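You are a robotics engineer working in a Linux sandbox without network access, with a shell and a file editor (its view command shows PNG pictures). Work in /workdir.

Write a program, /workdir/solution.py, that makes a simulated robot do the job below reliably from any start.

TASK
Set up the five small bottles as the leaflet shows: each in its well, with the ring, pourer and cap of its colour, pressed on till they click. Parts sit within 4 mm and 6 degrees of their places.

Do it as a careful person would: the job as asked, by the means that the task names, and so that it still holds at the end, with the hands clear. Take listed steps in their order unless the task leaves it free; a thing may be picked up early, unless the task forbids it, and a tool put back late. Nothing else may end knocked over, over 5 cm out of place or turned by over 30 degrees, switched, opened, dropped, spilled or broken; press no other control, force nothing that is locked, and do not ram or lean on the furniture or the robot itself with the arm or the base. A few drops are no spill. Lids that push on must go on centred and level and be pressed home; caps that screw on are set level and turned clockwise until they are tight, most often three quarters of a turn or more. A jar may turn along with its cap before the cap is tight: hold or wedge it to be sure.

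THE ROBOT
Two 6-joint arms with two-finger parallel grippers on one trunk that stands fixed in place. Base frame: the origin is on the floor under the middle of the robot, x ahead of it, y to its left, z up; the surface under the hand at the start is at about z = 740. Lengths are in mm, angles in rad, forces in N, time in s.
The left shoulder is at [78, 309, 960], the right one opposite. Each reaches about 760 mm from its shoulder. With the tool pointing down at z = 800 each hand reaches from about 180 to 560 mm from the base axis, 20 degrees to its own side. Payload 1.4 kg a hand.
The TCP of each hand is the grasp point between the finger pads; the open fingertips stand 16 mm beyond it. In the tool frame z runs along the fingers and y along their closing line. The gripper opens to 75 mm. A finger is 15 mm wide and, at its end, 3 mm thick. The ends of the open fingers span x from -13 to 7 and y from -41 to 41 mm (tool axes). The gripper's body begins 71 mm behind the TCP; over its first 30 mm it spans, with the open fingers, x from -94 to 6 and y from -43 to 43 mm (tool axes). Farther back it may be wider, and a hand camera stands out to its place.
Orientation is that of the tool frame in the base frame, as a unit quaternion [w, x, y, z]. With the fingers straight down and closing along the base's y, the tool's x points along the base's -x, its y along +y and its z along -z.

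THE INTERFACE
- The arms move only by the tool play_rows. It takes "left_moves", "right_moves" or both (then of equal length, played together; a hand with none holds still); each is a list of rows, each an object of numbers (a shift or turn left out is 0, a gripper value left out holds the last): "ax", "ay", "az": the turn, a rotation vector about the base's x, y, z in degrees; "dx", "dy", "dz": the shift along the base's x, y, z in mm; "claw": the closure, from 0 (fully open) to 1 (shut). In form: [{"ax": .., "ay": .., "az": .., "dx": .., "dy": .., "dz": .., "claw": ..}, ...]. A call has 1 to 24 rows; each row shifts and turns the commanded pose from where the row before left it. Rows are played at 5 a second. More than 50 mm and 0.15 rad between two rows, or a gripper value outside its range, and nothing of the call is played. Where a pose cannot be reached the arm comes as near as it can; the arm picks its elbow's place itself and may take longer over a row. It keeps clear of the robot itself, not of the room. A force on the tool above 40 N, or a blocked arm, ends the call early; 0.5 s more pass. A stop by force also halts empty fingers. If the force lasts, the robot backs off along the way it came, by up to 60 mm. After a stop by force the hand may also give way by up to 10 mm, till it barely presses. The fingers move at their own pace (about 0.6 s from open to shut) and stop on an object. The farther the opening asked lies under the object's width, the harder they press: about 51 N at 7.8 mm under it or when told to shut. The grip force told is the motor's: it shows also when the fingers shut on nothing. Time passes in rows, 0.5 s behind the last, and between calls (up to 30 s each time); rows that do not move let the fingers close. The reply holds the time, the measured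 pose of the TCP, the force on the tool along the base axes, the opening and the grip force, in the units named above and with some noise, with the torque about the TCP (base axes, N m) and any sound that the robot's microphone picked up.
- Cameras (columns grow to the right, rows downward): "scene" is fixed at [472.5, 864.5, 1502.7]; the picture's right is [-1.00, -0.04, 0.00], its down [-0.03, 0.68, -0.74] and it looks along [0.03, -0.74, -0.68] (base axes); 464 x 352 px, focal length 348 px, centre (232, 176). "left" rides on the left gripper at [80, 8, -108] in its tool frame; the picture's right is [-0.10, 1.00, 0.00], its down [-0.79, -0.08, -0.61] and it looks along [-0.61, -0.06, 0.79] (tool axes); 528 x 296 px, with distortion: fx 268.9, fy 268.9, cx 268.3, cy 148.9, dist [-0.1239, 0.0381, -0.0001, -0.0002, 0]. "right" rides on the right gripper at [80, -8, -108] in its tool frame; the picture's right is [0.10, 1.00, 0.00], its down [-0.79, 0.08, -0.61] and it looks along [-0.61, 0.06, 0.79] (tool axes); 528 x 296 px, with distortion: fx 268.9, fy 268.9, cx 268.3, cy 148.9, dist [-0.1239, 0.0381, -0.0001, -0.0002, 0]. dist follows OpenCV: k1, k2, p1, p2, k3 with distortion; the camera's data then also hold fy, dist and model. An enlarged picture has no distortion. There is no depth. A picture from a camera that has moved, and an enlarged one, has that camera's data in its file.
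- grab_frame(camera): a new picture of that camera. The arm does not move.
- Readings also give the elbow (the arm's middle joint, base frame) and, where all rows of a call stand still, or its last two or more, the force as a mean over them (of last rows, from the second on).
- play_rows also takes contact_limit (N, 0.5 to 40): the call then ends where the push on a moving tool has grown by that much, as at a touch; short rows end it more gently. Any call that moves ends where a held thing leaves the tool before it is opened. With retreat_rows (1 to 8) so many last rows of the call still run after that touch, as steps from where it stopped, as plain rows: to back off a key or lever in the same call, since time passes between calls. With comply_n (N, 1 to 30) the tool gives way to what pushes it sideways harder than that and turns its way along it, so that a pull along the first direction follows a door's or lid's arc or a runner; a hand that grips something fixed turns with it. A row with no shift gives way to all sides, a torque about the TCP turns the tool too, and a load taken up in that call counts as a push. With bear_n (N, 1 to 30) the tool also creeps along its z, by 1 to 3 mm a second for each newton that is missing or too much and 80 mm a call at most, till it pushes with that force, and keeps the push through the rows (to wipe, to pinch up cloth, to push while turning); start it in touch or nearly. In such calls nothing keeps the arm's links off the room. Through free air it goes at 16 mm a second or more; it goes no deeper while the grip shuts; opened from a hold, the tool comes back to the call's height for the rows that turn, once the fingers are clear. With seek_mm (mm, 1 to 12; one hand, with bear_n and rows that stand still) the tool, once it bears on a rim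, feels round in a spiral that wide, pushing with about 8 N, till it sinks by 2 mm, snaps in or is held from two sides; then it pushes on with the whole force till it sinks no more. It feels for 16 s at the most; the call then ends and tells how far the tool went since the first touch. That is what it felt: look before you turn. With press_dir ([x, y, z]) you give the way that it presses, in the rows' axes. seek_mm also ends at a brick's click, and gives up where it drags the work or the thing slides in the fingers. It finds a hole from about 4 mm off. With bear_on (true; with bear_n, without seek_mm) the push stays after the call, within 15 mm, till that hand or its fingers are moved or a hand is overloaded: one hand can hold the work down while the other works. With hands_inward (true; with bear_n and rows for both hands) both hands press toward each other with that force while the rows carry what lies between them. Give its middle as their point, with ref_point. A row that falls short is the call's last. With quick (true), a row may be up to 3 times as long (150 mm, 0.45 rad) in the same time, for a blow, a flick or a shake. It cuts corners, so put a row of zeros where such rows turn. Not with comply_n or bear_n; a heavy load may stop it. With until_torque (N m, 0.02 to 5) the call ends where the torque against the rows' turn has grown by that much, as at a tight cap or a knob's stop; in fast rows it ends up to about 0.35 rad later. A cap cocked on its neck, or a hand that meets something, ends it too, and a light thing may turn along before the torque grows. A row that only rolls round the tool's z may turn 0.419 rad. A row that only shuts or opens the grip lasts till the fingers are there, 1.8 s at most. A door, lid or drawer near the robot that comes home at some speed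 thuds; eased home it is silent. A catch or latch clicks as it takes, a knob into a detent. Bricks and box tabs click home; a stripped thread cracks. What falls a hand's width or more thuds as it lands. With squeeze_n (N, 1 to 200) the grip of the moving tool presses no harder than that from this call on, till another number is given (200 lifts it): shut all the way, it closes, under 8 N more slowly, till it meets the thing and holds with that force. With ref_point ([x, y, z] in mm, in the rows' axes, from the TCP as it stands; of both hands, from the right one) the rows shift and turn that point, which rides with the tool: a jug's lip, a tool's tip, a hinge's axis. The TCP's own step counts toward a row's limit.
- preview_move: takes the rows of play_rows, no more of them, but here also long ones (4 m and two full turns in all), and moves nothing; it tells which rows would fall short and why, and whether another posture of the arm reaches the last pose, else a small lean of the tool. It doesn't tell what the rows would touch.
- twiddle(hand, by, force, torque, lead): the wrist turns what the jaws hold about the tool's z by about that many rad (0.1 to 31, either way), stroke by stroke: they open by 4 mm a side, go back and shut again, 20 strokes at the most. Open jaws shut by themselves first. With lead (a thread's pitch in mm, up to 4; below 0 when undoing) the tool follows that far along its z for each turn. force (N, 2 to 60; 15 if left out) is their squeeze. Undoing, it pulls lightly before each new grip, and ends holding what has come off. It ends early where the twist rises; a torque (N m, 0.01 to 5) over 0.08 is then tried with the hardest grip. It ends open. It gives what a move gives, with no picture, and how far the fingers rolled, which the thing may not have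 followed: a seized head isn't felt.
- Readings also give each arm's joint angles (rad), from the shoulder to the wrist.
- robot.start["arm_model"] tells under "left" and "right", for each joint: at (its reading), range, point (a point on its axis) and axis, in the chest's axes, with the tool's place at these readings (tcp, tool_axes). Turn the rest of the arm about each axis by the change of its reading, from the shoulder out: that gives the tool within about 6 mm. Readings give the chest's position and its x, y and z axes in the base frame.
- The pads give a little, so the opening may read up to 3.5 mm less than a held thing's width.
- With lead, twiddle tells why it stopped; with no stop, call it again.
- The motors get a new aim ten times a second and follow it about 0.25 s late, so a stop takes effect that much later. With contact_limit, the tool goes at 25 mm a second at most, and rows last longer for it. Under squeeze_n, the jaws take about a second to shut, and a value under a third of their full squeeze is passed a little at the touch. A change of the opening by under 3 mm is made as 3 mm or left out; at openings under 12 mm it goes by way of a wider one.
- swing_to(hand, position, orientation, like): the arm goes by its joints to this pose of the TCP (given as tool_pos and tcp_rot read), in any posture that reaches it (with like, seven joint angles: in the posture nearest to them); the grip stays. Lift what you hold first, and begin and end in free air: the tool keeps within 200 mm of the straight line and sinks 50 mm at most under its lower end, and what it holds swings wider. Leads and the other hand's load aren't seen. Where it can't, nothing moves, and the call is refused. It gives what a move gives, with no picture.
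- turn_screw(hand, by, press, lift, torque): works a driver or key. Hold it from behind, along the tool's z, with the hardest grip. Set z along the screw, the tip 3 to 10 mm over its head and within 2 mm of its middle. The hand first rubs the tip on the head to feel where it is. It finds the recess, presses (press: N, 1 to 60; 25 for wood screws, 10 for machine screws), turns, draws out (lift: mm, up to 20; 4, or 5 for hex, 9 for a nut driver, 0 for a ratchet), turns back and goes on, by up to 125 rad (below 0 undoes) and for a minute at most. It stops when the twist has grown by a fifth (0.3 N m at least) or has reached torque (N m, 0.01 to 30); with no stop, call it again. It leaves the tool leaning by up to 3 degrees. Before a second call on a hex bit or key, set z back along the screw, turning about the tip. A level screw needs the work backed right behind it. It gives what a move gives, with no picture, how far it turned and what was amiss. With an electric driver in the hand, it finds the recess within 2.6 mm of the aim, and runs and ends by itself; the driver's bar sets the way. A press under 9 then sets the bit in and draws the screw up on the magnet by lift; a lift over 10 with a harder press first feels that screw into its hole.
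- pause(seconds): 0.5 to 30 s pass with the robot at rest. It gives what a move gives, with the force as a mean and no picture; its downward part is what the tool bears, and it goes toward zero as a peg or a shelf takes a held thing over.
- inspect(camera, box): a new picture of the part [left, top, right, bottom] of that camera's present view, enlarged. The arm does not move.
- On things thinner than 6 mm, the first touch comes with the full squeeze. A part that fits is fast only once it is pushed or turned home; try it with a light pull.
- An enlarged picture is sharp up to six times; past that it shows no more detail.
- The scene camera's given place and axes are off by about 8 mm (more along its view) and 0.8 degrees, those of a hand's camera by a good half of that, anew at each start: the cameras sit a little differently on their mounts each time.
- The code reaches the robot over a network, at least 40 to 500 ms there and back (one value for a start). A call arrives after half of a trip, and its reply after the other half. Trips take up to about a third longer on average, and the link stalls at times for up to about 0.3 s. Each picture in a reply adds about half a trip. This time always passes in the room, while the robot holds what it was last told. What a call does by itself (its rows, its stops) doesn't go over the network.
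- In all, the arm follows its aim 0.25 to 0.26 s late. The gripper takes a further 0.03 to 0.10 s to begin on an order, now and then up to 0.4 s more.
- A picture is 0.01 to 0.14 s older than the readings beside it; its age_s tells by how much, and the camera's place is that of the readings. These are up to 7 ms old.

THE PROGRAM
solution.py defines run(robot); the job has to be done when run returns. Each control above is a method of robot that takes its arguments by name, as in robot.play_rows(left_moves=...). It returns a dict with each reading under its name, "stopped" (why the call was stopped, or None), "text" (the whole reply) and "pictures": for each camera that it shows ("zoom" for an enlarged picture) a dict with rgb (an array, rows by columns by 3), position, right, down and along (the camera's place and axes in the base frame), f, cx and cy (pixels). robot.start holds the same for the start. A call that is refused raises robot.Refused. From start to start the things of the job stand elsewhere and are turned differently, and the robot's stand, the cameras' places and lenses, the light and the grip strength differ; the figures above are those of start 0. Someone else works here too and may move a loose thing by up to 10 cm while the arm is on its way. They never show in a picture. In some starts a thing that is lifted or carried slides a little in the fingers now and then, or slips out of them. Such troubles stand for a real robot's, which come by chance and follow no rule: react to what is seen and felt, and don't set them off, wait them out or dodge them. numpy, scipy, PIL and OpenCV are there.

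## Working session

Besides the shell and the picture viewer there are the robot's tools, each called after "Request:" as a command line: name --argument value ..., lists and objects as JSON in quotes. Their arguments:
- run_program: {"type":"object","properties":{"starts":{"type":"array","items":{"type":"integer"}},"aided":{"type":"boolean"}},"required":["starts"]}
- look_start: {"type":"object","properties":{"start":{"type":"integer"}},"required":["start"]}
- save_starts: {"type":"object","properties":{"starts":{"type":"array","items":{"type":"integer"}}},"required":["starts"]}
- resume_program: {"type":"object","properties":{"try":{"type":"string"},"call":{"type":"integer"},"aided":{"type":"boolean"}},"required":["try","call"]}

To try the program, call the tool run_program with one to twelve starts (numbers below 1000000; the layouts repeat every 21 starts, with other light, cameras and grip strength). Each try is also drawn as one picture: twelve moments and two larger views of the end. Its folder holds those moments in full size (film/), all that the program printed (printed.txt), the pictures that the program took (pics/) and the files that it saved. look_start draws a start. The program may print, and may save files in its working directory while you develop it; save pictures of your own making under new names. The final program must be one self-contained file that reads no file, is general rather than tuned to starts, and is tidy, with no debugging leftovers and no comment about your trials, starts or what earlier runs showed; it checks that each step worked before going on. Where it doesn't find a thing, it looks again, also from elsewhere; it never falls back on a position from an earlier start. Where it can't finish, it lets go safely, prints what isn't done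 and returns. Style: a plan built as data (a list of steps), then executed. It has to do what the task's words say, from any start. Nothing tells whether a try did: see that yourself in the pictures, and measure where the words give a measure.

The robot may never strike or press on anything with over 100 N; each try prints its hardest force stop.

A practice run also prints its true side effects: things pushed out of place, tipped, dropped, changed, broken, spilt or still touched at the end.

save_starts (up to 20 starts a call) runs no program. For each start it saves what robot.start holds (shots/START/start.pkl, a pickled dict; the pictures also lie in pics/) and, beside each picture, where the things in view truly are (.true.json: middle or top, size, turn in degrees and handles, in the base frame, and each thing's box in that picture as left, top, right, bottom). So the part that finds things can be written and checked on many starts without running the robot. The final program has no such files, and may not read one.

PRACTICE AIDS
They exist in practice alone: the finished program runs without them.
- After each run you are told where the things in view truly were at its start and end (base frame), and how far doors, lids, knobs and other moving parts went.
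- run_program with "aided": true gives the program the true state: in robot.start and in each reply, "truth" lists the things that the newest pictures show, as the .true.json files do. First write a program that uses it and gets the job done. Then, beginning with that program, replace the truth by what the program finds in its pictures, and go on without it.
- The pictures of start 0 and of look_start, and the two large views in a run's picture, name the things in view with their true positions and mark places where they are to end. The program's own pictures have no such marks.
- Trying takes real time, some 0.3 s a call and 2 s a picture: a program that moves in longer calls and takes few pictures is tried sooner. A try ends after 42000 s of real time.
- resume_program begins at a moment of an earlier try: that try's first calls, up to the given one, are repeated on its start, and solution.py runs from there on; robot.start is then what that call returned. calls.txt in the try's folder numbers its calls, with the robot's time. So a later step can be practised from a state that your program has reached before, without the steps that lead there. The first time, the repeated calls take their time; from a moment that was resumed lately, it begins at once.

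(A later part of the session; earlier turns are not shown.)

```bash
cd /workdir && cat src/a_geometry.py src/b_arm.py
```

```text
"""Sets up five small bottles in their rack, each with the ring, pourer and cap of its colour."""
import os

os.environ.setdefault('OMP_NUM_THREADS', '1')
os.environ.setdefault('OPENBLAS_NUM_THREADS', '1')

import itertools
from dataclasses import dataclass, field

import cv2
import numpy as np
from scipy import ndimage
from scipy.spatial.transform import Rotation

# ---------------------------------------------------------------- geometry (mm, rad, N)

DEG = np.pi / 180
UP = np.array([0.0, 0.0, 1.0])
TABLE = 740.0


class Trouble(Exception):
    """An attempt did not work out; the step may be tried again."""


def norm(v):
    return float(np.linalg.norm(v))


def unit(v):
    return np.asarray(v, float) / (norm(v) + 1e-12)


def rot(vector):
    return cv2.Rodrigues(np.asarray(vector, float))[0]


def rotvec(matrix):
    return Rotation.from_matrix(matrix).as_rotvec()


def rot_x(a):
    c, s = np.cos(a), np.sin(a)
    return np.array([[1, 0, 0], [0, c, -s], [0, s, c]])


def rot_y(a):
    c, s = np.cos(a), np.sin(a)
    return np.array([[c, 0, s], [0, 1, 0], [-s, 0, c]])


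def rot_z(a):
    c, s = np.cos(a), np.sin(a)
    return np.array([[c, -s, 0], [s, c, 0], [0, 0, 1]])


def pose(rotation, position):
    frame = np.eye(4)
    frame[:3, :3], frame[:3, 3] = rotation, position
    return frame


def inverse(frame):
    return pose(frame[:3, :3].T, -frame[:3, :3].T @ frame[:3, 3])


def apply(frame, points):
    return np.asarray(points, float) @ frame[:3, :3].T + frame[:3, 3]


def shifted(frame, shift):
    return pose(frame[:3, :3], frame[:3, 3] + shift)


def between(a, b, share):
    turn = rot(rotvec(b[:3, :3] @ a[:3, :3].T) * share)
    return pose(turn @ a[:3, :3], a[:3, 3] + (b[:3, 3] - a[:3, 3]) * share)


def angle(a, b):
    return float(np.arccos(np.clip(unit(a) @ unit(b), -1, 1)))


def turn_onto(a, b):
    """The smallest rotation that takes direction a to direction b."""
    return rot(unit(np.cross(a, b)) * angle(a, b))


def heading(v):
    return float(np.arctan2(v[1], v[0]))


def level(azimuth):
    return np.array([np.cos(azimuth), np.sin(azimuth), 0.0])


def wrap(a):
    return (a + np.pi) % (2 * np.pi) - np.pi


def tool_axes(azimuth, tilt, roll=0.0):
    """Fingers down, then tilted towards the azimuth, then rolled about their own length."""
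    return rot_z(azimuth) @ rot_y(-tilt) @ np.diag([-1.0, 1.0, -1.0]) @ rot_z(roll)
# ---------------------------------------------------------------- the arms

SIDES = {'left': 1, 'right': -1}
JOINT_MIN = np.array([-2.583, -1.535, 0.35, -1.535, 0.035, -2.059])
JOINT_MAX = np.array([3.019, 2.059, 3.054, 1.535, 3.106, 2.059])
STIFFNESS = np.array([80e3, 80e3, 80e3, 10e3, 10e3, 10e3])      # N mm / rad
LINK_WEIGHTS = np.array([14.4, 9.6, 4.5, 3.9, 6.9])
FULL_GAP = 75.0


def arm_foot(side):
    return np.array([60.0, 300.0 * side, 919.1])


def chain(side, q):
    """The tool's frame, and a point on each joint's axis with that axis, as designed."""
    r1 = rot_z(-side * q[0])
    r2 = r1 @ rot_y(q[1])
    r3 = r1 @ rot_y(q[1] + q[2] - np.pi / 2)
    r4 = r1 @ rot_y(q[1] + q[2] + q[3] - np.pi / 2)
    r5 = r4 @ rot_z(side * (q[4] - np.pi / 2))
    r6 = r5 @ rot_x(-side * q[5])
    points = np.cumsum([arm_foot(side), r1 @ (20, 0, 40.9), r2[:, 2] * 264, r3 @ (245, 0, 60),
                        r4[:, 0] * 74, (0, 0, 0)], axis=0)
    axes = np.array([-side * UP, r1[:, 1], r1[:, 1], r1[:, 1], side * r4[:, 2], -side * r5[:, 0]])
    return pose(r6[:, ::-1] * (-1, 1, 1), points[4] + r6 @ (166.3, 0, -44)), points, axes


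def jacobian(side, q, point=(0, 0, 0)):
    """Motion of a point of the tool (rows 0-2) and the tool's turn (rows 3-5) for each joint."""
    tool, points, axes = chain(side, q)
    return np.vstack([np.cross(axes, apply(tool, point) - points).T, axes.T])


def own_weight_torque(side, q):
    tool, points, axes = chain(side, q)
    centres = np.vstack([(points[1:4] + points[2:5]) / 2, apply(tool, [(-44, 0, -150), (-44, 0, -100)])])
    arms = centres[None] - points[:, None]
    torque = (arms[..., 0] * axes[:, 1:2] - arms[..., 1] * axes[:, :1]) * LINK_WEIGHTS
    return np.triu(torque, -1).sum(axis=1)


def joints_for(side, tool):
    """Inverse of chain() with the elbow up; None beyond reach."""
    wrist = apply(tool, (-44, 0, -166.3)) - (60, 300 * side, 960)
    azimuth = heading(wrist)
    local = rot_z(-azimuth) @ tool[:3, :3]
    yaw = np.arcsin(np.clip(local[1, 2], -1, 1))
    pitch = np.arctan2(-local[2, 2], local[0, 2])
    rest = (rot_y(pitch) @ rot_z(yaw)).T @ local
    out = np.hypot(wrist[0], wrist[1]) - 20 - 74 * np.cos(pitch)
    high = wrist[2] + 74 * np.sin(pitch)
    upper, fore = 264.0, np.hypot(245, 60)
    cosine = (out ** 2 + high ** 2 - upper ** 2 - fore ** 2) / (2 * upper * fore)
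    if abs(cosine) > 1:
        return None
    bend = np.arccos(cosine)
    shoulder = np.arctan2(out, high) - np.arctan2(fore * np.sin(bend), upper + fore * np.cos(bend))
    elbow = bend + np.arctan2(60, 245)
    return np.array([-side * azimuth, shoulder, elbow, pitch - shoulder - elbow + np.pi / 2,
                     np.pi / 2 + side * yaw, -side * np.arctan2(rest[2, 1], rest[1, 1])])


class Build:
    """How one arm and its camera differ from the design; the numbers are fitted to pictures."""
    ZEROS, GIVE, BASE, MOUNT = slice(0, 6), slice(6, 10), slice(10, 16), slice(16, 22)
    USUAL = np.r_[np.zeros(6), np.array([0.05, 0.0, 0.4, 1.0]) * DEG / 1e3, np.zeros(12)]
    SPREAD = np.r_[np.array([0.5, 1, 1.5, 3, 3, 3]) * DEG, np.array([0.03, 0.1, 0.3, 0.4]) * DEG / 1e3,
                   [6, 6, 3], np.array([0.5, 1, 0.3]) * DEG, [3, 3, 6], np.array([0.3, 0.3, 0.3]) * DEG]

    def __init__(self, side, numbers=None):
        self.side = side
        self.numbers = self.USUAL.copy() if numbers is None else numbers
        base, shift = self.numbers[self.BASE], self.numbers[self.MOUNT]
        turn = rot(base[3:])
        self.base = pose(turn, arm_foot(side) + base[:3] - turn @ arm_foot(side))
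        self.mount_error = pose(rot(shift[3:]), shift[:3])

    def tool(self, q, torque=0.0):
        """Where the tool truly is at these readings, under an extra torque on the joints."""
        give = np.r_[0, self.numbers[self.GIVE], 0] * (own_weight_torque(self.side, q) + torque)
        return self.base @ chain(self.side, q + self.numbers[self.ZEROS] + give)[0]


class Arm:
    """One arm, driven joint by joint so that friction and load can be allowed for."""

    def __init__(self, robot, name):
        self.robot, self.name, self.side = robot, name, SIDES[name]
        self.weight, self.weight_at = 0.0, np.zeros(3)
        self.lag_error = np.zeros((2, 6))
        self.sounds = ''
        self.read(robot.start)
        self.aim = chain(self.side, self.q)[0]
        self.build = Build(self.side)
        self.lens = Lens(robot.start['pictures'][name])
        self.mount = inverse(self.aim) @ camera_frame(robot.start['pictures'][name])
        self.gains = np.ones(3, np.float32)

    def read(self, reply):
        """Takes over a reply's readings; the joint angles are refined by the finer tool reading."""
        q = np.delete(np.array(reply[self.name + '_joint angles'], float), 2)
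        w, x, y, z = reply[self.name + '_tcp_rot']
        tool = chain(self.side, q)[0]
        off = np.r_[reply[self.name + '_tool_pos'] - tool[:3, 3],
                    rotvec(Rotation.from_quat([x, y, z, w]).as_matrix() @ tool[:3, :3].T)]
        trust = np.repeat([1 / 0.08, 1 / 0.001], 3)
        slopes = jacobian(self.side, q) * trust[:, None]
        self.q = q + np.linalg.solve(slopes.T @ slopes + np.eye(6) / 0.0006 ** 2, slopes.T @ (off * trust))
        self.gap = float(reply[self.name + '_finger_gap'])
        self.force = np.array(reply[self.name + '_ft_force'], float)

    def load_torque(self, q):
        return -self.weight * jacobian(self.side, q, self.weight_at)[2] if self.weight else np.zeros(6)

    def tool_at(self, q):
        return self.build.tool(q, self.load_torque(q))

    @property
    def tool(self):
        return self.tool_at(self.q)

    def camera_at(self, tool):
        return tool @ self.mount @ self.build.mount_error

    def solve(self, tool, margin=0.05):
        """The readings at which the tool is truly at this pose; None if they are out of range."""
        design = tool
        for _ in range(4):
            q = joints_for(self.side, design)
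            if q is None:
                return None
            design = design @ inverse(self.tool_at(q)) @ tool
        q = joints_for(self.side, design)
        return q if q is not None and np.all((q > JOINT_MIN + margin) & (q < JOINT_MAX - margin)) else None

    def lags(self, q):
        """How far each command must lead its joint to move it backwards (row 0) or forwards (row 1)."""
        load = self.load_torque(q)
        torque = np.abs(own_weight_torque(self.side, q) + load) / 1e3
        friction = (np.array([0.3, 0.15, 0.35, 0.35, 0.38, 0.35]) + np.array([0, 0.085, 0.06, 0.08, 0.08, 0]) * torque) * DEG
        return np.array([-friction, friction]) - load / STIFFNESS + self.lag_error

    def command(self, q, direction=0.0):
        """The command that rests the joints at q, or drags them there in the given directions."""
        back, forward = self.lags(q)
        return q + (back + forward) / 2 + direction * (forward - back) / 2

    def send(self, commands, closure=None, **options):
        rows = []
        for q in commands:
            goal = chain(self.side, np.clip(q, JOINT_MIN - 0.05 * np.eye(6)[2], JOINT_MAX))[0]
            shift, turn = goal[:3, 3] - self.aim[:3, 3], rotvec(goal[:3, :3] @ self.aim[:3, :3].T)
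            count = int(max(norm(shift) / 48, norm(turn) / 0.145)) + 1
            step = np.r_[shift, turn / DEG] / count
            rows += [dict(zip(('dx', 'dy', 'dz', 'ax', 'ay', 'az'), map(float, step))) for _ in range(count)]
            self.aim = goal
        if closure is not None:
            rows[0]['claw'] = float(closure)
        for first in range(0, len(rows), 24):
            reply = self.robot.play_rows(**{self.name + '_moves': rows[first:first + 24]}, **options)
            self.read(reply)
            self.reply = reply
            if reply['stopped']:
                self.aim = chain(self.side, self.q)[0]
                raise Trouble(f"the {self.name} arm was stopped: {reply['stopped']}")

    def follow(self, path, speed=40.0, learn=True, **options):
        """Runs through a list of joint vectors, with soft ends, at about so many mm a row."""
        path = np.array([self.q] + list(path))
        tools = [chain(self.side, q)[0] for q in path]
        lengths = np.cumsum([0] + [max(norm(b[:3, 3] - a[:3, 3]), 330 * norm(rotvec(b[:3, :3] @ a[:3, :3].T)),
                                       300 * np.abs(qb - qa).max(), 1e-6)
                                   for a, b, qa, qb in zip(tools, tools[1:], path, path[1:])])
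        for count in itertools.count(1):
            steps = np.minimum(np.minimum(np.arange(1, count + 1), np.arange(count, 0, -1)) / 3, 1)
            if steps.sum() * speed >= lengths[-1]:
                break
        marks = np.cumsum(steps) / steps.sum() * lengths[-1]
        stops = np.array([np.interp(marks, lengths, joint) for joint in path.T]).T
        direction, anchor, commands = np.zeros(6), path[0], []
        for q in stops:
            moves = np.abs(q - anchor) > 0.1 * DEG
            direction, anchor = np.where(moves, np.sign(q - anchor), direction), np.where(moves, q, anchor)
            commands.append(self.command(q, direction))
        self.send(commands, **options)
        if learn:
            miss = np.clip(path[-1] - self.q, -DEG / 2, DEG / 2)
            for joint in np.flatnonzero((np.abs(path[-1] - path[max(0, len(path) - 4)]) > DEG) & (direction != 0)):
                self.lag_error[int(direction[joint] > 0), joint] += 0.25 * miss[joint]

    def straight(self, goal, start=None):
        """Joint vectors along a straight line to a tool pose; None if it leaves the arm's range."""
        start = self.tool if start is None else start
        count = int(max(norm(goal[:3, 3] - start[:3, 3]) / 15, norm(rotvec(goal[:3, :3] @ start[:3, :3].T)) / 0.08)) + 1
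        path = [self.solve(between(start, goal, k / count), 0.01) for k in range(1, count + 1)]
        return None if any(q is None for q in path) else path

    def line(self, goal, speed=20.0, **options):
        path = self.straight(goal)
        if path is None:
            raise Trouble(f'the {self.name} arm cannot go straight there')
        self.follow(path, speed, **options)

    def nudge(self, change):
        """Moves only the joints named by a small change; friction holds the others exactly."""
        self.send([self.command(self.q + change, np.sign(change))])

    def trim(self, error, tolerance, point=(0, 0, 0)):
        """One fine step against a small position error, made with the shoulder and the wrist alone."""
        slopes = jacobian(self.side, self.q, point)[:3, [1, 3, 4]]
        steps = np.linalg.solve(slopes.T @ slopes + 30 ** 2 * np.eye(3), slopes.T @ error)
        effect = np.abs(steps) * np.linalg.norm(slopes, axis=0)
        change = np.zeros(6)
        change[[1, 3, 4]] = np.where(effect >= min(0.6 * tolerance, effect.max()), steps, 0)
        self.nudge(change)

    def settle(self, goal, tolerance=1.2, tries=6):
        """Brings the TCP to within the tolerance of a pose that it is already near."""
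        for _ in range(tries):
            tool = self.tool
            error = goal[:3, 3] - tool[:3, 3]
            askew = norm(rotvec(goal[:3, :3] @ tool[:3, :3].T)) > 2 * DEG
            if norm(error) < tolerance and not askew:
                return True
            if norm(error) > 5 or askew:
                self.line(goal, learn=False)
            else:
                self.trim(error, tolerance)
        return False

    def set_gap(self, gap, **options):
        self.send([self.command(self.q)], closure=np.clip(1 - gap / FULL_GAP, 0, 1), **options)

    def push(self, q, force, point=(0, 0, 0), rows=2):
        """Holds posture q against a resistance, with a force at a point of the tool and no other."""
        start = joints_for(self.side, self.aim)
        goal = self.command(q) + jacobian(self.side, q, point)[:3].T @ force / STIFFNESS
        self.send([start + (goal - start) * k / rows for k in range(1, rows + 1)])
```

```bash
cd /workdir && cat src/c_vision.py
```

```text
# ---------------------------------------------------------------- pictures and shapes

# The order of the wells on the leaflet and on the rack's strip, from left to right.
COLOURS = ('orange', 'red', 'purple', 'green', 'blue')
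# Hue, its loose and its strict tolerance, and the loose and the strict least saturation.
HUES = {'orange': (20, 7.5, 5, 0.62, 0.74), 'red': (2, 10, 7, 0.48, 0.66), 'purple': (280, 36, 18, 0.25, 0.42),
        'green': (118, 36, 22, 0.36, 0.48), 'blue': (220, 18, 10, 0.34, 0.52)}
TABLE_RGB = np.array([205.0, 193.0, 163.0])


@dataclass(frozen=True)
class Shape:
    """A turned part. Heights run along its axis, from the face on which it sits when fitted."""
    coloured: np.ndarray    # convex pieces of its coloured outline, three (height, radius) circles each
    middle: float           # the height of the middle of that outline
    solid: tuple            # (from, to, radius) cylinders that make up all of it
    rests: tuple            # (height of its origin, rise of its axis) for the ways in which it can rest


SHAPES = {
    'bottle': Shape(np.array([[(28, 25.2), (60, 25.2), (98, 25.2)]]), 63,
                    ((0, 112, 25.2), (112, 126, 20), (126, 154, 12)), ((0, 90), (25, 0))),
    'ring': Shape(np.array([[(0, 18.3), (15.5, 18.3), (16, 17.8)]]), 8,
                  ((0, 16, 18.3),), ((0, 90), (18.3, 0))),
    'pourer': Shape(np.array([[(-20, 6.1), (-16, 6.5), (2, 6.5)], [(0, 15.3), (2, 15.3), (4, 15.3)],
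                              [(2, 10.8), (8, 10.8), (16, 10.8)]]
                             + [[(z - 1.4, 6.5), (z, 8.2), (z + 1.4, 6.5)] for z in (-14.5, -10.55, -6.6, -2.65)]), 0,
                    ((-20, 0, 8.2), (0, 4, 15.3), (4, 16, 10.8), (16, 41, 4.8)), ((15.8, -18), (20, 90))),
    'cap': Shape(np.array([[(0, 9.3), (3, 9.3), (4, 8.4)], [(0, 8.45), (29, 8.0), (31, 5.0)]]), 15,
                 ((0, 31, 9.0),), ((9.3, -2), (0, 90), (31, -90))),
}


def camera_frame(picture):
    u, _, v = np.linalg.svd(np.array([picture['right'], picture['down'], picture['along']], float).T)
    return pose(u @ v, picture['position'])


class Lens:
    def __init__(self, picture):
        self.f, self.centre = picture['f'], np.array([picture['cx'], picture['cy']]) - 0.5
        self.bend = (0.0, 0.0) if picture.get('dist') is None else picture['dist'][:2]
        self.size = np.array(picture['rgb'].shape[1::-1])

    def stretch(self, xy):
        square = (xy * xy).sum(-1, keepdims=True)
        return 1 + self.bend[0] * square + self.bend[1] * square ** 2

    def rays(self, pixels):
        """Where the pixels' rays meet the plane at depth 1."""
        xy = seen = (np.asarray(pixels, float) - self.centre) / self.f
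        for _ in range(8):
            xy = seen / self.stretch(xy)
        return xy

    def pixels(self, camera, points):
        local = (np.asarray(points, float) - camera[:3, 3]) @ camera[:3, :3]
        xy = np.where(local[..., 2:] > 1, np.clip(local[..., :2] / np.maximum(local[..., 2:], 1), -3, 3), 3)
        return xy * self.stretch(xy) * self.f + self.centre

    def shows(self, pixels, border=0):
        return np.all((pixels >= border) & (pixels <= self.size - 1 - border), axis=-1)


class Viewpoint:
    """The readings at which a picture was taken; its place follows the arm's latest calibration."""

    def __init__(self, arm, picture):
        self.arm, self.q, self.torque = arm, arm.q.copy(), arm.load_torque(arm.q)
        self.mount = inverse(chain(arm.side, arm.q)[0]) @ camera_frame(picture)

    def camera(self, build=None):
        build = build or self.arm.build
        return build.tool(self.q, self.torque) @ self.mount @ build.mount_error


class Picture:
    """A new picture of a hand's camera, whole or enlarged."""

    def __init__(self, arm, box=None):
        if box is None:
            data = arm.robot.grab_frame(camera=arm.name)['pictures'][arm.name]
        else:
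            data = arm.robot.inspect(camera=arm.name, box=[int(v) for v in box])['pictures']['zoom']
        self.arm, self.lens, self.viewpoint = arm, Lens(data), Viewpoint(arm, data)
        self.raw = np.asarray(data['rgb'])
        self.develop()

    def develop(self):
        self.camera = self.viewpoint.camera()
        self.image = cv2.GaussianBlur(self.raw * self.arm.gains, (0, 0), 0.7)
        self.hsv = cv2.cvtColor(self.image / 255, cv2.COLOR_RGB2HSV)

    def pixels(self, points):
        return self.lens.pixels(self.camera, points)

    def directions(self, pixels):
        xy = self.lens.rays(pixels)
        return np.concatenate([xy, np.ones_like(xy[..., :1])], -1) @ self.camera[:3, :3].T

    def at_height(self, pixels, height):
        """Where the pixels' rays meet a level plane."""
        rays = self.directions(pixels)
        return self.camera[:3, 3] + rays * (height - self.camera[2, 3]) / np.minimum(rays[..., 2:], -1e-3)

    def sample(self, pixels, layer=None):
        pixels = pixels.astype(np.float32)
        return cv2.remap(self.image if layer is None else layer, pixels[..., 0], pixels[..., 1], cv2.INTER_LINEAR,
                         borderMode=cv2.BORDER_REPLICATE)

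    def blobs(self, colour, least=12):
        """Masks of the patches of one colour, with their holes filled."""
        hue, saturation, value = np.moveaxis(self.hsv, 2, 0)
        middle, loose, strict, pale, full = HUES[colour]
        off = np.abs((hue - middle + 180) % 360 - 180)
        labels, count = ndimage.label((off < loose) & (saturation > pale) & (value > 0.1), np.ones((3, 3)))
        sure = (off < strict) & (saturation > full) & (value > (0.35 if colour == 'orange' else 0.2))
        areas, cores = np.bincount(labels.ravel()), np.bincount(labels[sure], minlength=count + 1)
        masks = []
        for label in np.flatnonzero((areas >= least) & (cores >= np.maximum(3, 0.1 * areas))):
            mask = (labels == label).astype(np.uint8)
            outer = cv2.findContours(mask, cv2.RETR_EXTERNAL, cv2.CHAIN_APPROX_SIMPLE)[0]
            masks += [cv2.drawContours(mask, outer, -1, 1, -1)] if label else []
        return masks

    def outline(self, mask, count=140):
        """Rays through a mask's edge, to a fraction of a pixel, and the colour just outside each."""
        points, normals = [], []
        for contour in cv2.findContours(mask, cv2.RETR_EXTERNAL, cv2.CHAIN_APPROX_NONE)[0]:
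            line = ndimage.gaussian_filter1d(contour[:, 0].astype(float), 1.5, axis=0, mode='wrap')
            along = np.roll(line, -2, 0) - np.roll(line, 2, 0)
            points.append(line)
            normals.append(along[:, ::-1] * (-1, 1) / (np.linalg.norm(along, axis=1, keepdims=True) + 1e-9))
        points, normals = np.vstack(points + [np.zeros((0, 2))]), np.vstack(normals + [np.zeros((0, 2))])
        keep = np.flatnonzero(self.lens.shows(points, 4))
        if len(keep) < 8:
            return np.zeros((0, 2)), np.zeros((0, 3))
        keep = keep[np.unique(np.linspace(0, len(keep) - 1, count).astype(int))]
        points, normals, steps = points[keep], normals[keep], np.arange(-3, 4.01, 0.5)
        colours = self.sample(points[:, None] + normals[:, None] * steps[:, None])
        change = ((colours[:, 2:] - colours[:, :-2]) ** 2).sum(2) * np.exp(-((steps[1:-1] - 0.5) / 3) ** 2)
        change = np.maximum(change - 0.5 * change.max(1, keepdims=True), 0) + 1e-9
        return self.lens.rays(points + normals * (change @ steps[1:-1] / change.sum(1))[:, None]), colours[:, -1]


def balance(picture):
    """Sets a camera's gains so that the table top, the commonest bright surface, has its own colour."""
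    pixels = picture.raw[:picture.raw.shape[0] // 2].reshape(-1, 3).astype(float)
    value = pixels.max(1)
    bright = pixels[(value >= np.percentile(value, 65)) & (pixels.min(1) > 0.56 * value)]
    if len(bright) > 2000:
        picture.arm.gains = (TABLE_RGB / np.median(bright, axis=0)).astype(np.float32)
        picture.develop()


FAN = np.linspace(0, 2 * np.pi, 72, endpoint=False)


def tangents(pieces, origins, axes):
    """Lines that touch the outline of each convex piece, for several poses in the camera's frame."""
    centres = origins[:, None, None] + pieces[..., :1] * axes[:, None, None]
    discs = (np.eye(3) - axes[:, :, None] * axes[:, None])[:, None, None] * pieces[..., 1, None, None] ** 2
    conics = discs - centres[..., None] * centres[..., None, :]
    conics = conics / conics[..., 2:, 2:]
    middle = conics[..., :2, 2]
    spread = middle[..., None] * middle[..., None, :] - conics[..., :2, :2]

    def support(angles):
        c, s = np.cos(angles)[:, :, None], np.sin(angles)[:, :, None]
        square = spread[..., 0, :1] * c * c + 2 * spread[..., 0, 1:] * c * s + spread[..., 1, 1:] * s * s
        return middle[..., :1] * c + middle[..., 1:] * s + np.sqrt(np.maximum(square, 0))

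    angles = np.broadcast_to(FAN, centres.shape[:2] + FAN.shape)
    reach = support(angles)
    lead = reach[:, :, :-1] - reach[:, :, 1:]
    after = np.roll(lead, -1, 3)
    crossing = FAN + FAN[1] * np.clip(lead / (lead - after + 1e-15), 0, 1)
    flanks = np.concatenate([np.take_along_axis(crossing, flip.argmax(3)[..., None], 3)[..., 0]
                             for flip in ((lead < 0) & (after >= 0), (lead >= 0) & (after < 0))], 2)
    angles = np.concatenate([angles, flanks], 2)
    return np.stack([np.cos(angles), np.sin(angles), -np.concatenate([reach.max(2), support(flanks).max(2)], 2)], 3)


def outside(kind, camera, origins, axes, rays, nearby=False):
    """How far outside a part's coloured outline each ray passes (at depth 1), for each pose.

    With nearby, all poses are taken to be next to the first, which is much faster."""
    origins, axes = (np.atleast_2d(origins) - camera[:3, 3]) @ camera[:3, :3], np.atleast_2d(axes) @ camera[:3, :3]
    rays, pieces = np.c_[rays, np.ones(len(rays))], SHAPES[kind].coloured

    def distance(some):
        lines = tangents(some, origins, axes)
        if not nearby:
            return (lines @ rays.T).max(2).min(1)
        first = lines[0] @ rays.T
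        piece = first.max(1).argmin(0)
        return (lines[:, piece, first.argmax(1)[piece, np.arange(len(rays))]] * rays).sum(2)

    result = distance(pieces)
    if kind == 'bottle':        # A label is a band: the end that faces the camera is open.
        eye = -origins[0] @ axes[0]
        for end, faces in ((pieces[:, :1], eye < pieces[0, 0, 0]), (pieces[:, 2:], eye > pieces[0, 2, 0])):
            if faces:
                result = np.maximum(result, -distance(np.repeat(end, 3, axis=1)))
    return result


@dataclass
class Fit:
    kind: str
    origin: np.ndarray
    axis: np.ndarray
    misfit: float = 1.0         # 0 if all outline points lie on the model, 1 if none do
    covered: float = 0.0        # mm of outline that agree with the model
    spread: np.ndarray = None   # covariance of the middle

    @property
    def middle(self):
        return self.origin + SHAPES[self.kind].middle * self.axis


def fit_outline(picture, rays, guess, shift, swing, rise, coarse=3.0, across=None):
    """Fits a part's pose to outline rays. The guess is trusted to within shift (mm along the base axes),
    swing (rad, about the vertical or towards 'across') and rise (rad, at right angles to that)."""
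    height, camera = SHAPES[guess.kind].middle, picture.camera
    depth = (guess.middle - camera[:3, 3]) @ camera[:3, 2]
    if across is None:
        across = np.cross(UP, guess.axis) if abs(guess.axis[2]) < 0.9 else camera[:3, 0]
    second = unit(np.cross(guess.axis, across))
    tilts = np.array([np.cross(second, guess.axis), second])
    prior = np.diag(1 / np.r_[np.broadcast_to(shift, 3), swing, rise] ** 2)
    probes = np.vstack([np.zeros(5), np.diag([0.01, 0.01, 0.01, 5e-4, 5e-4])])
    fine = max(0.1, 0.45 * depth / picture.lens.f)
    state = np.zeros(5)
    for scale in np.geomspace(max(coarse, fine), fine, 4):
        for _ in range(4):
            states = state + probes
            axes = guess.axis + states[:, 3:] @ tilts
            axes /= np.linalg.norm(axes, axis=1, keepdims=True)
            gaps = outside(guess.kind, camera, guess.middle + states[:, :3] - height * axes, axes, rays, True) * depth
            slopes = (gaps[1:] - gaps[0]).T / probes[1:].sum(1)
            weights = min(1, 30 / len(rays)) / (1 + (gaps[0] / (2 * scale)) ** 2) ** 2 / scale ** 2
            information = slopes.T @ (slopes * weights[:, None]) + prior
            step = np.linalg.solve(information, slopes.T @ (weights * gaps[0]) + prior @ state)
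            state -= step
            if np.abs(slopes @ step).max() < 0.15 * scale:
                break
    axis = unit(guess.axis + state[3:] @ tilts)
    origin = guess.middle + state[:3] - height * axis
    gaps = outside(guess.kind, camera, origin, axis, rays)[0] * depth
    agree = np.abs(gaps) < 3 * fine + 0.2
    spacing = np.median(np.linalg.norm(np.diff(rays, axis=0), axis=1)) * depth
    return Fit(guess.kind, origin, axis, float(np.mean(gaps ** 2 / (gaps ** 2 + (2 * fine + 0.2) ** 2))),
               agree.sum() * spacing, np.linalg.inv(information)[:3, :3])


def overlap(picture, fit, mask):
    """The share that a mask and a part's outline have in common, as far as the picture goes."""
    left, top, width, height = cv2.boundingRect(mask)
    pixels = np.stack(np.meshgrid(np.linspace(left - 0.6 * width, left + 1.6 * width, 48),
                                  np.linspace(top - 0.6 * height, top + 1.6 * height, 48)), 2).reshape(-1, 2)
    pixels = pixels[picture.lens.shows(pixels)].round().astype(int)
    model = outside(fit.kind, picture.camera, fit.origin, fit.axis, picture.lens.rays(pixels))[0] < 0
    seen = mask[pixels[:, 1], pixels[:, 0]] > 0
    return (model & seen).sum() / max((model | seen).sum(), 1)


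def recognise(picture, mask, floors, doubt, kinds=tuple(SHAPES)):
    """The part, resting on one of the floors (a function of the place), that explains a patch best.

    Gives (score, fit); doubt is how far off the picture's own height may be."""
    rays = picture.outline(mask)[0]
    if len(rays) < 12:
        return 0.0, None
    centre, eye = np.argwhere(mask).mean(0)[::-1], picture.camera[:3, 3]
    found = []
    for kind in kinds:
        shape = SHAPES[kind]
        for (lift, rise), floor in itertools.product(shape.rests, floors(picture, centre)):
            rise = rise * DEG
            middle = picture.at_height(centre, floor + lift + shape.middle * np.sin(rise))
            depth = (middle - eye) @ picture.camera[:3, 2]
            area = mask.sum() * (depth / picture.lens.f) ** 2 * depth / norm(middle - eye)
            least, most = {'bottle': (900, 5200), 'ring': (380, 1700), 'pourer': (380, 1400), 'cap': (170, 850)}[kind]
            if not least < area < most or depth > 1000:
                continue
            turns = [0.0] if abs(rise) > 1 else np.arange(16) * np.pi / 8
            axes = np.array([level(turn) * np.cos(rise) + UP * np.sin(rise) for turn in turns])
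            costs = np.array([np.minimum(np.abs(outside(kind, picture.camera, middle - shape.middle * axis, axis, rays))
                                         * depth, 6).mean() for axis in axes])
            best = int(costs.argmin())
            if costs[best] > (5.2 if kind == 'bottle' else 3.2):
                continue
            dips = np.where(np.abs((np.arange(len(axes)) - best + 8) % 16 - 8) > 2, costs, np.inf)
            others = {'cap': [(best + 8) % 16], 'pourer': [int(dips.argmin())]}.get(kind, []) if len(axes) > 1 else []
            for axis in axes[[best] + others]:
                guess = Fit(kind, middle - shape.middle * axis, axis)
                fit = fit_outline(picture, rays, guess, (40, 40, doubt), 0.5 if len(axes) > 1 else doubt / 250,
                                  doubt / 250, 8.0 if kind == 'bottle' else 3.0)
                strain = ((fit.middle[2] - middle[2]) / (doubt + 0.015 * (eye[2] - middle[2]))) ** 2 \
                    + ((np.arcsin(fit.axis[2]) - rise) / (0.05 + doubt / 200)) ** 2
                found.append((overlap(picture, fit, mask) - 0.5 * fit.misfit - 0.01 * strain, fit))
    return max(found, key=lambda item: item[0], default=(0.0, None))


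def zoom_box(lens, pixels, border=1.25):
    """The part of a camera's view, enlarged at most six times, that holds these pixels."""
    low, high = pixels.min(0), pixels.max(0)
    share = np.clip(((high - low) * border + 10) / lens.size, 1 / 6, 0.98).max()
    half = lens.size * share / 2
    centre = np.clip((low + high) / 2, half, lens.size - half)
    return np.r_[centre - half, centre + half].round()


def rim_points(fit):
    """Points round a part's coloured outline."""
    first = unit(np.cross(fit.axis, (0.31, 0.53, 0.79)))
    circle = np.outer(np.cos(FAN[::6]), first) + np.outer(np.sin(FAN[::6]), np.cross(fit.axis, first))
    circles = SHAPES[fit.kind].coloured.reshape(-1, 2)
    return (fit.origin + circles[:, :1, None] * fit.axis + circles[:, 1:, None] * circle).reshape(-1, 3)


def refind(picture, colour, guess, shift, swing, rise, reach=6.0, beside=(), across=None):
    """Fits a part that is within reach (mm) of where it is expected; it may be partly hidden.

    Outline that belongs to the parts beside it, or borders on the fingers, is left out."""
    depth = (guess.middle - picture.camera[:3, 3]) @ picture.camera[:3, 2]
    masks = picture.blobs(colour, 25)
    if not masks or depth < 40:
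        return None
    rays, behind = picture.outline(np.max(masks, axis=0), 700)
    keep = behind.max(1) > 62
    if keep.sum() < 15:
        return None
    keep &= np.abs(outside(guess.kind, picture.camera, guess.origin, guess.axis, rays)[0]) * depth < reach
    for other in beside:
        keep &= outside(other.kind, picture.camera, other.origin, other.axis, rays)[0] * depth > 1.0
    if keep.sum() < 15:
        return None
    return fit_outline(picture, rays[keep][::1 + keep.sum() // 250], guess, shift, swing, rise, reach / 2, across)


# ---------------------------------------------------------------- self-calibration

@dataclass
class Sighting:
    mark: object            # whatever stood still while it was seen from several places
    viewpoint: Viewpoint
    point: np.ndarray       # in the camera's frame
    height: float           # where it must be, from the way it rests


def calibrate(arms, sightings, rounds=3):
    """Fits both arms' Build so that the sightings of each mark agree; gives where the marks are."""
    size = len(Build.USUAL)
    marks = list(dict.fromkeys(s.mark for s in sightings))
    views = list(dict.fromkeys(s.viewpoint for s in sightings))
    numbers = np.array([(arm.build.numbers - Build.USUAL) / Build.SPREAD for arm in arms])
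    columns = 2 * size + 3 * len(marks)
    prior = np.zeros((2 * size + 6, columns))
    prior[:2 * size, :2 * size] = np.eye(2 * size)
    prior[2 * size:, Build.BASE], prior[2 * size:, size:][:, Build.BASE] = np.eye(6), -np.eye(6)
    for _ in range(rounds):
        cameras = {}
        for index, arm in enumerate(arms):
            builds = [Build(arm.side, Build.USUAL + (numbers[index] + probe) * Build.SPREAD)
                      for probe in np.vstack([np.zeros(size), 1e-3 * np.eye(size)])]
            cameras.update({view: np.array([view.camera(build) for build in builds]) for view in views if view.arm is arm})
        slopes, gaps = np.zeros((len(sightings), 4, columns)), np.zeros((len(sightings), 4))
        for row, sighting in enumerate(sightings):
            frames, first = cameras[sighting.viewpoint], arms.index(sighting.viewpoint.arm) * size
            points = frames[:, :3, :3] @ sighting.point + frames[:, :3, 3]
            ray, mark = unit(points[0] - frames[0, :3, 3]), 2 * size + 3 * marks.index(sighting.mark)
            side = unit(np.cross(ray, frames[0, :3, 1]))
            trust = np.array([side / 0.9, np.cross(ray, side) / 0.7, ray / (1 + 0.015 * norm(sighting.point))])
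            slopes[row, :3, first:first + size] = trust @ (points[1:] - points[0]).T / 1e-3
            slopes[row, :3, mark:mark + 3], slopes[row, 3, mark + 2] = -trust, 1.0
            gaps[row] = np.r_[trust @ points[0], -sighting.height]
        start = np.r_[numbers.ravel(), np.zeros(3 * len(marks))]
        weights = np.ones(len(sightings))
        for scale in (30, 15, 8, 5, 3, 3, 3, 3):
            system = np.vstack([(slopes * weights[:, None, None]).reshape(-1, columns), prior])
            wanted = -np.r_[(gaps * weights[:, None]).ravel(), prior @ start]
            change = np.linalg.solve(system.T @ system + 1e-9 * np.eye(columns), system.T @ wanted)
            misses = np.linalg.norm(gaps + slopes @ change, axis=1)
            weights = 1 / np.sqrt(1 + (misses / scale) ** 4)
        numbers += change[:2 * size].reshape(2, size)
    for arm, own in zip(arms, numbers):
        arm.build = Build(arm.side, Build.USUAL + own * Build.SPREAD)
    return dict(zip(marks, change[2 * size:].reshape(-1, 3))), misses
```

```bash
cd /workdir && cat dev/exp2.py; cat solution.py; cat dev/t1.py; cat dev/cal0.py
```

```text
import sys;sys.path.insert(0,'/workdir/dev')
from core import *
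import pickle
from cal0 import CAL,pix
np.set_printoptions(precision=2,suppress=True,linewidth=200)
class X(Arm):
    log=[]
    def __init__(s,robot,name,dq=None):
        now=robot.start;s.start=robot.start=pickle.load(open('/workdir/shots/0/start.pkl','rb'))
        super().__init__(robot,name);c=CAL[name];robot.start=now;s.read(now);s.reply=now
        s.aim=chain(s.side,s.q+(0 if dq is None else np.radians(dq)))[0]
        s.build=Build(s.side,np.r_[np.radians(c['off']),np.radians(c['g'][1:5])/1e3,c['base'],np.radians(c['baser']),c['mp'],np.radians(c['mr'])])
    def az(s,p): return heading(np.array(p)-arm_foot(s.side))
    def to(s,T,**k):
        q=s.solve(T);assert q is not None,T
        s.follow([q],**k)
    def say(s,tag):
        T=s.tool;r=s.reply;extra=[l for l in r['text'].split('\n') if not l.startswith(('left_','right_','chest','time_s','left joints','right joints'))]
        print(tag,'t',r['time_s'],'p',T[:3,3],'tilt %.1f'%(angle(T[:3,2],-UP)/DEG),'dq',(joints_for(s.side,s.aim)-s.q)/DEG,'F',s.force,'gap',s.gap,extra or '')
    def snap(s,tag,P=None,w=200,cam=None,names=()):
        cam=cam or s.name
        if P is None: r=s.robot.grab_frame(camera=cam)
        else:
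            if cam=='scene': p=s.start['pictures']['scene']
            else:
                C=s.camera_at(s.tool);p=dict(s.start['pictures'][cam],position=C[:3,3],right=C[:3,0],down=C[:3,1],along=C[:3,2])
            u,v=pix(p,np.array(P,float))[0];H,W=p['rgb'].shape[:2];hh=w*H/W;u=np.clip(u,w/2,W-w/2);v=np.clip(v,hh/2,H-hh/2)
            r=s.robot.inspect(camera=cam,box=[int(u-w/2),int(v-hh/2),int(u+w/2),int(v+hh/2)])
        p=list(r['pictures'].values())[0];T={t['name']:t for t in r.get('truth') or []}
        s.log.append(dict(tag=tag,h=s.name,cam=cam,pic=p,q=s.q.copy(),gap=s.gap,tool=s.tool,truth=T))
        out=[]
        for n in names:
            t=[t for k,t in T.items() if n in k];out.append(np.array(t[0]['centre']) if t else None)
            if t: print('   truth',tag,t[0]['name'],t[0]['centre'],'tilt',t[0]['tilt'],t[0]['foot_top_z'])
        return out
    def save(s): pickle.dump(s.log,open('log.pkl','wb'))
    def drop(s,dz,rows=4):
        d=np.zeros(6);d[1]=dz/abs(jacobian(s.side,s.q)[2,1]);q=s.q.copy()
        s.send([s.command(q+d*k/rows,np.sign(d)) for k in range(0,rows+1)])
def up(T,d): return shifted(T,UP*d)
def back(T,d): return shifted(T,-T[:3,2]*d)
import sys;sys.path.insert(0,'/workdir/dev')
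from exp2 import *
def run(robot):
    L=X(robot,'left',[-0.01,0.91,0.87,-0.5,0.04,-0.08]);R=X(robot,'right')
    try: go(L,R)
    finally: L.save()
def go(L,R):
    W=np.array([563.3,12.5,745.5]);a=L.az(W)
    L.set_gap(60);L.line(up(back(L.tool,40),60));L.snap('m',W+[0,0,150],78,cam='scene',names=['cordial','green neck'])
    L.to(pose(tool_axes(-15*DEG,33*DEG),[520,150,990]))
    r=L.robot.inspect(camera='left',box=[130,20,400,172])
    L.to(pose(tool_axes(-55*DEG,10*DEG),[280,30,900]))
    L.snap('gp',[359,-49,755],130,names=['green pourer']);L.snap('gc',[340,120,750],130,names=['green dust'])
    L.to(pose(tool_axes(-35*DEG,0*DEG),[280,150,880]))
    L.snap('gc',[340,120,750],130,names=['green dust'])
    R.snap('gp',[359,-49,755],130,names=['green pourer']);R.snap('gc',[340,120,750],100,names=['green dust'])
import sys;sys.path.insert(0,'/workdir/dev')
from exp2 import *
import time
class Fake:
    def __init__(s,st): s.start=st
    def inspect(s,**k): return {'pictures':{'zoom':s.p}}
    def grab_frame(s,camera): return {'pictures':{camera:s.p}}
def show(pic,fits):
    im=np.clip(pic.raw*pic.arm.gains,0,255).astype(np.uint8).copy()
    u,v=np.meshgrid(np.arange(im.shape[1]),np.arange(im.shape[0]));px=np.c_[u.ravel(),v.ravel()]
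    for f,txt in fits:
        P=pic.pixels(rim_points(f));lo=P.min(0)-6;hi=P.max(0)+6;k=np.all((px>lo)&(px<hi),1)
        if k.sum()==0: continue
        m=np.zeros(im.shape[:2],np.uint8).ravel();ids=np.flatnonzero(k)
        for c in np.array_split(ids,1+len(ids)//5000): m[c]=outside(f.kind,pic.camera,f.origin,f.axis,pic.lens.rays(px[c]))[0]<0
        cv2.drawContours(im,cv2.findContours(m.reshape(im.shape[:2]),cv2.RETR_LIST,cv2.CHAIN_APPROX_NONE)[0],-1,(255,255,0),1)
        cv2.putText(im,txt,tuple(np.clip(lo,(0,12),(400,280)).astype(int).tolist()),0,.42,(0,0,0),3);cv2.putText(im,txt,tuple(np.clip(lo,(0,12),(400,280)).astype(int).tolist()),0,.42,(0,255,255),1)
    return im
if __name__=='__main__':
    from sheet import sheet
    rb=Fake(pickle.load(open('shots/0/start.pkl','rb')));A={h:X(rb,h) for h in SIDES};ims=[]
    for e in pickle.load(open('runs/018_start0/log.pkl','rb'))[1:]:
        a=A[e['h']];a.q=e['q'];rb.p=e['pic'];pic=Picture(a,[0,0,1,1]);fits=[]
        for c in COLOURS:
            for m in pic.blobs(c,150):
                t=time.time();sc,f=recognise(pic,m,lambda p,c:[TABLE],2.)
                if f: print(e['tag'],c,f.kind,'%.2f %.2f'%(sc,f.misfit),f.origin,f.middle,'az %.0f rise %.1f'%(heading(f.axis)/DEG,np.arcsin(f.axis[2])/DEG),'%.2fs'%(time.time()-t));fits.append((f,'%s %.2f'%(f.kind,sc)))
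        ims.append(show(pic,fits))
    sheet(ims,'pics/sheet.png',3)
import sys;sys.path.insert(0,'/workdir/dev')
from ba2 import *
CAL={'left':dict(off=[0.17,-0.33,0.61,-2.82,1.32,0.77],mp=[-2.73,-1.47,-10.94],mr=[0.08,-0.11,-0.06],g=[0,0.05,-0.01,0.35,1.11,0],fr=[-0.14,-0.01,-0.02,-0.04,-0.05,-0.04],base=[-8.87,-2.76,1.29],baser=[-0.21,-0.76,-0.02],tool=[0.13,-0.04,0.01]),
'right':dict(off=[-0.27,-0.64,2.04,-3.34,-0.75,-3.08],mp=[-3.57,1.41,-6.26],mr=[0,-0.14,0.01],g=[0,0.06,-0.2,0.63,0.75,0],fr=[-0.13,-0.03,0,-0.01,-0.09,-0.05],base=[-10.24,2.68,2.16],baser=[-0.05,-0.61,-0.03],tool=[-0.1,-0.15,-1.48])}
def true_tool(h,q,dq=np.zeros(6)):
    p={k:np.array(v,float) for k,v in CAL[h].items()}
    qq=q+np.radians(p['off']+p['g']*grav(h,q)+p['fr']*np.tanh(dq/.003));b=np.array([60,300*SIDE[h],919])
    return pose(np.eye(3),b)@pose(rot(np.radians(p['baser'])),p['base'])@pose(np.eye(3),-b)@fk(h,qq)@pose(rot(np.radians(p['tool'])),[0,0,0])
def true_cam(e):
    h=e['h'];q=readq(e['r'],h);p=CAL[h]
    return true_tool(h,q,ik(h,e['cmd'])-q)@np.linalg.inv(fk(h,q))@View(e['pic']).T@pose(rot(np.radians(p['mr'])),p['mp'])
def ortho(e,z,o,yaw,w,hh,k=3):
    v=View(e['pic']);T=true_cam(e);a,b=np.meshgrid(np.arange(-w,w,1/k),np.arange(-hh,hh,1/k))
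    X=np.stack([o[0]+a*np.cos(yaw)+b*np.sin(yaw),o[1]+a*np.sin(yaw)-b*np.cos(yaw),0*a+z],-1);uv=v.proj(X,T).astype(np.float32)
    im=cv2.remap(v.rgb,uv[...,0],uv[...,1],cv2.INTER_CUBIC)
    for t in range(-w,w):
        if t%20==0: im[::4,(t+w)*k]=(255,255,0);cv2.putText(im,str(t),((t+w)*k,12),0,.4,(255,255,0))
    for t in range(-hh,hh):
        if t%20==0: im[(t+hh)*k,::4]=(255,255,0);cv2.putText(im,str(-t),(0,(t+hh)*k),0,.4,(255,255,0))
    return im
if __name__=='__main__':
    log=pickle.load(open('runs/008_start0/log.pkl','rb'));l5=pickle.load(open('runs/005_start0/log.pkl','rb'))
    ims=[ortho(e,z,(545,75),np.radians(-107),230,70) for e,z in [(log[20],770),(log[21],770),(l5[-2],770)]]
    ims.append(ortho(log[13],765,(345,-165),np.radians(-107),230,50))
    cv2.imwrite('pics/sheet.png',np.vstack(ims)[...,::-1])
```

View /workdir/start0/pics/000_scene.png

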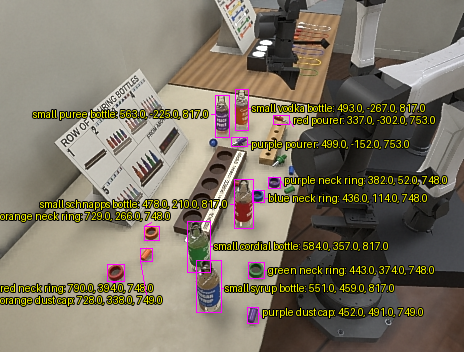

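```bash
cd /workdir && ls runs runs/016_start0 && cat runs/016_start0/printed.txt | cut -c1-260 | tail -50; ls runs/016_start0/*.py; tail -12 runs/016_start0/calls.txt | cut -c1-300
```

```text
runs:
002_start1
003_start0
004_start0
005_start0
006_start0
006_start1
006_start5
007_start0
007_start1
007_start5
008_start0
009_start0
010_start0
011_start0
012_start0
013_start0
014_start0
015_start0
016_start0
017_start0
018_start0

runs/016_start0:
calls.txt
film
film.png
log.pkl
pics
printed.txt
solution.py
near t 41.2 p [441.65 372.61 759.14] tilt 40.0 dq [-0.2   0.64  0.4  -0.83 -0.29 -0.18] F [-1.1 -0.8  2.2] gap 49.6 
at ring t 42.8 p [441.3  373.05 758.67] tilt 40.0 dq [-0.02  0.59 -0.02 -0.09  0.02  0.01] F [1.2 0.3 2.1] gap 49.6 
closed t 44.1 p [441.37 373.49 758.77] tilt 40.0 dq [ 0.09 -0.14  0.   -0.14  0.07 -0.  ] F [ 0.2 -0.3 -0.5] gap 36.8 
near t 52.4 p [560.26  14.55 923.28] tilt 40.1 dq [-0.3  -1.06 -0.02 -0.3   0.13  0.11] F [ 5.  -2.9  0.1] gap 36.5 
above t 52.4 p [560.26  14.55 923.28] tilt 40.1 dq [-0.3  -1.06 -0.02 -0.3   0.13  0.11] F [ 5.  -2.9  0.1] gap 36.5 
   truth i green neck ring [560.0, 13.0, 910.0] tilt 0 [902.0, 918.0]
   truth i small cordial bottle [562.0, 13.0, 823.0] tilt 0 [746.0, 900.0]
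   truth i green neck ring [561.0, 13.0, 913.0] tilt 0 [904.0, 921.0]
   truth i small cordial bottle [562.0, 13.0, 823.0] tilt 0 [746.0, 900.0]
   truth i green neck ring [562.0, 12.0, 913.0] tilt 1 [905.0, 922.0]
   truth i small cordial bottle [562.0, 13.0, 823.0] tilt 0 [746.0, 900.0]
   truth i green neck ring [562.0, 14.0, 913.0] tilt 0 [905.0, 921.0]
   truth i small cordial bottle [562.0, 13.0, 823.0] tilt 0 [746.0, 900.0]
   truth i green neck ring [561.0, 13.0, 913.0] tilt 0 [905.0, 921.0]
   truth i small cordial bottle [562.0, 13.0, 823.0] tilt 0 [746.0, 900.0]
   truth i green neck ring [562.0, 13.0, 913.0] tilt 0 [905.0, 922.0]
   truth i small cordial bottle [562.0, 13.0, 823.0] tilt 0 [746.0, 900.0]
drop t 58.6 p [561.57  13.52 920.43] tilt 40.2 dq [ 0.14  0.93 -0.14  0.07  0.11  0.1 ] F [-2.   1.5  0.2] gap 36.5 
drop t 60.1 p [561.07  13.89 914.05] tilt 39.5 dq [-0.    0.83 -0.23  0.01  0.02 -0.  ] F [-2.1 -0.2 -0.6] gap 36.5 
drop t 61.7 p [561.08  14.21 908.18] tilt 39.0 dq [ 0.03  0.8  -0.1   0.02  0.07  0.04] F [-1.3 -0.1 -0.1] gap 36.5 
   truth k green neck ring [561.0, 14.0, 896.0] tilt 1 [888.0, 905.0]
   truth k small cordial bottle [562.0, 13.0, 823.0] tilt 0 [746.0, 900.0]
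down t 63.8 p [563.35  12.85 891.58] tilt 39.6 dq [-0.01  0.91  0.87 -0.5   0.04 -0.08] F [ 1.2 -0.8  3.6] gap 36.5 
   truth k green neck ring [563.0, 12.0, 880.0] tilt 0 [872.0, 888.0]
   truth k small cordial bottle [562.0, 13.0, 823.0] tilt 0 [746.0, 900.0]
push3 t 64.8 p [562.88  13.06 891.37] tilt 39.6 dq [-0.01  1.2   0.36  2.14  0.12  0.09] F [-0.9  0.5  3.1] gap 36.5 
push6 t 65.9 p [562.83  14.45 890.55] tilt 39.4 dq [0.11 2.27 1.35 3.91 0.15 0.03] F [-1.9  1.   6.4] gap 36.5 
push9 t 67.0 p [562.3   14.71 889.63] tilt 39.2 dq [-0.01  3.37  2.34  5.72  0.22  0.1 ] F [-3.9  1.3  7.8] gap 36.5 
push12 t 67.9 p [561.67  15.16 889.09] tilt 39.0 dq [-0.03  4.72  2.91  7.8   0.13 -0.  ] F [-0.8  0.8 10.1] gap 36.5 
push15 t 69.1 p [560.49  16.32 887.49] tilt 38.5 dq [0.08 5.82 3.76 9.46 0.41 0.02] F [-3.6  2.5 13.7] gap 36.5 
push18 t 70.0 p [559.73  16.83 886.32] tilt 38.4 dq [-0.07  7.14  4.25 11.7   0.12  0.06] F [-0.5  0.1 18.7] gap 36.5 
push22 t 71.0 p [558.63  18.14 883.77] tilt 37.8 dq [ 0.05  8.47  5.6  13.74  0.33  0.01] F [-2.7 -0.2 21.2] gap 36.5 
push26 t 72.0 p [557.17  18.86 877.75] tilt 37.2 dq [-0.01  9.87  6.12 16.59  0.4  -0.03] F [-0.4  1.3 24.8] gap 36.5 
Traceback (most recent call last):
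  File "solution.py", line 5, in run
    try: go(L)
         ~~^^^
  File "solution.py", line 36, in go
    L.push(L.q,-F*UP,(0,0,12));L.say('push%d'%F)
    ~~~~~~^^^^^^^^^^^^^^^^^^^^
  File "/workdir/dev/core.py", line 338, in push
    self.send([start + (goal - start) * k / rows for k in range(1, rows + 1)])
    ~~~~~~~~~^^^^^^^^^^^^^^^^^^^^^^^^^^^^^^^^^^^^^^^^^^^^^^^^^^^^^^^^^^^^^^^^^
  File "/workdir/dev/core.py", line 265, in send
    raise Trouble(f"the {self.name} arm was stopped: {reply['stopped']}")
core.Trouble: the left arm was stopped: stopped in row 2 (left hand): the arm was blocked; the commanded pose is now the measured one
runs/016_start0/solution.py
50 61.8 s inspect
51 63.8 s play_rows
52 63.8 s inspect
53 64.8 s play_rows
54 65.9 s play_rows
55 67.0 s play_rows
56 67.9 s play_rows
57 69.1 s play_rows
58 70.0 s play_rows
59 71.0 s play_rows
60 72.0 s play_rows
61 73.5 s play_rows
```

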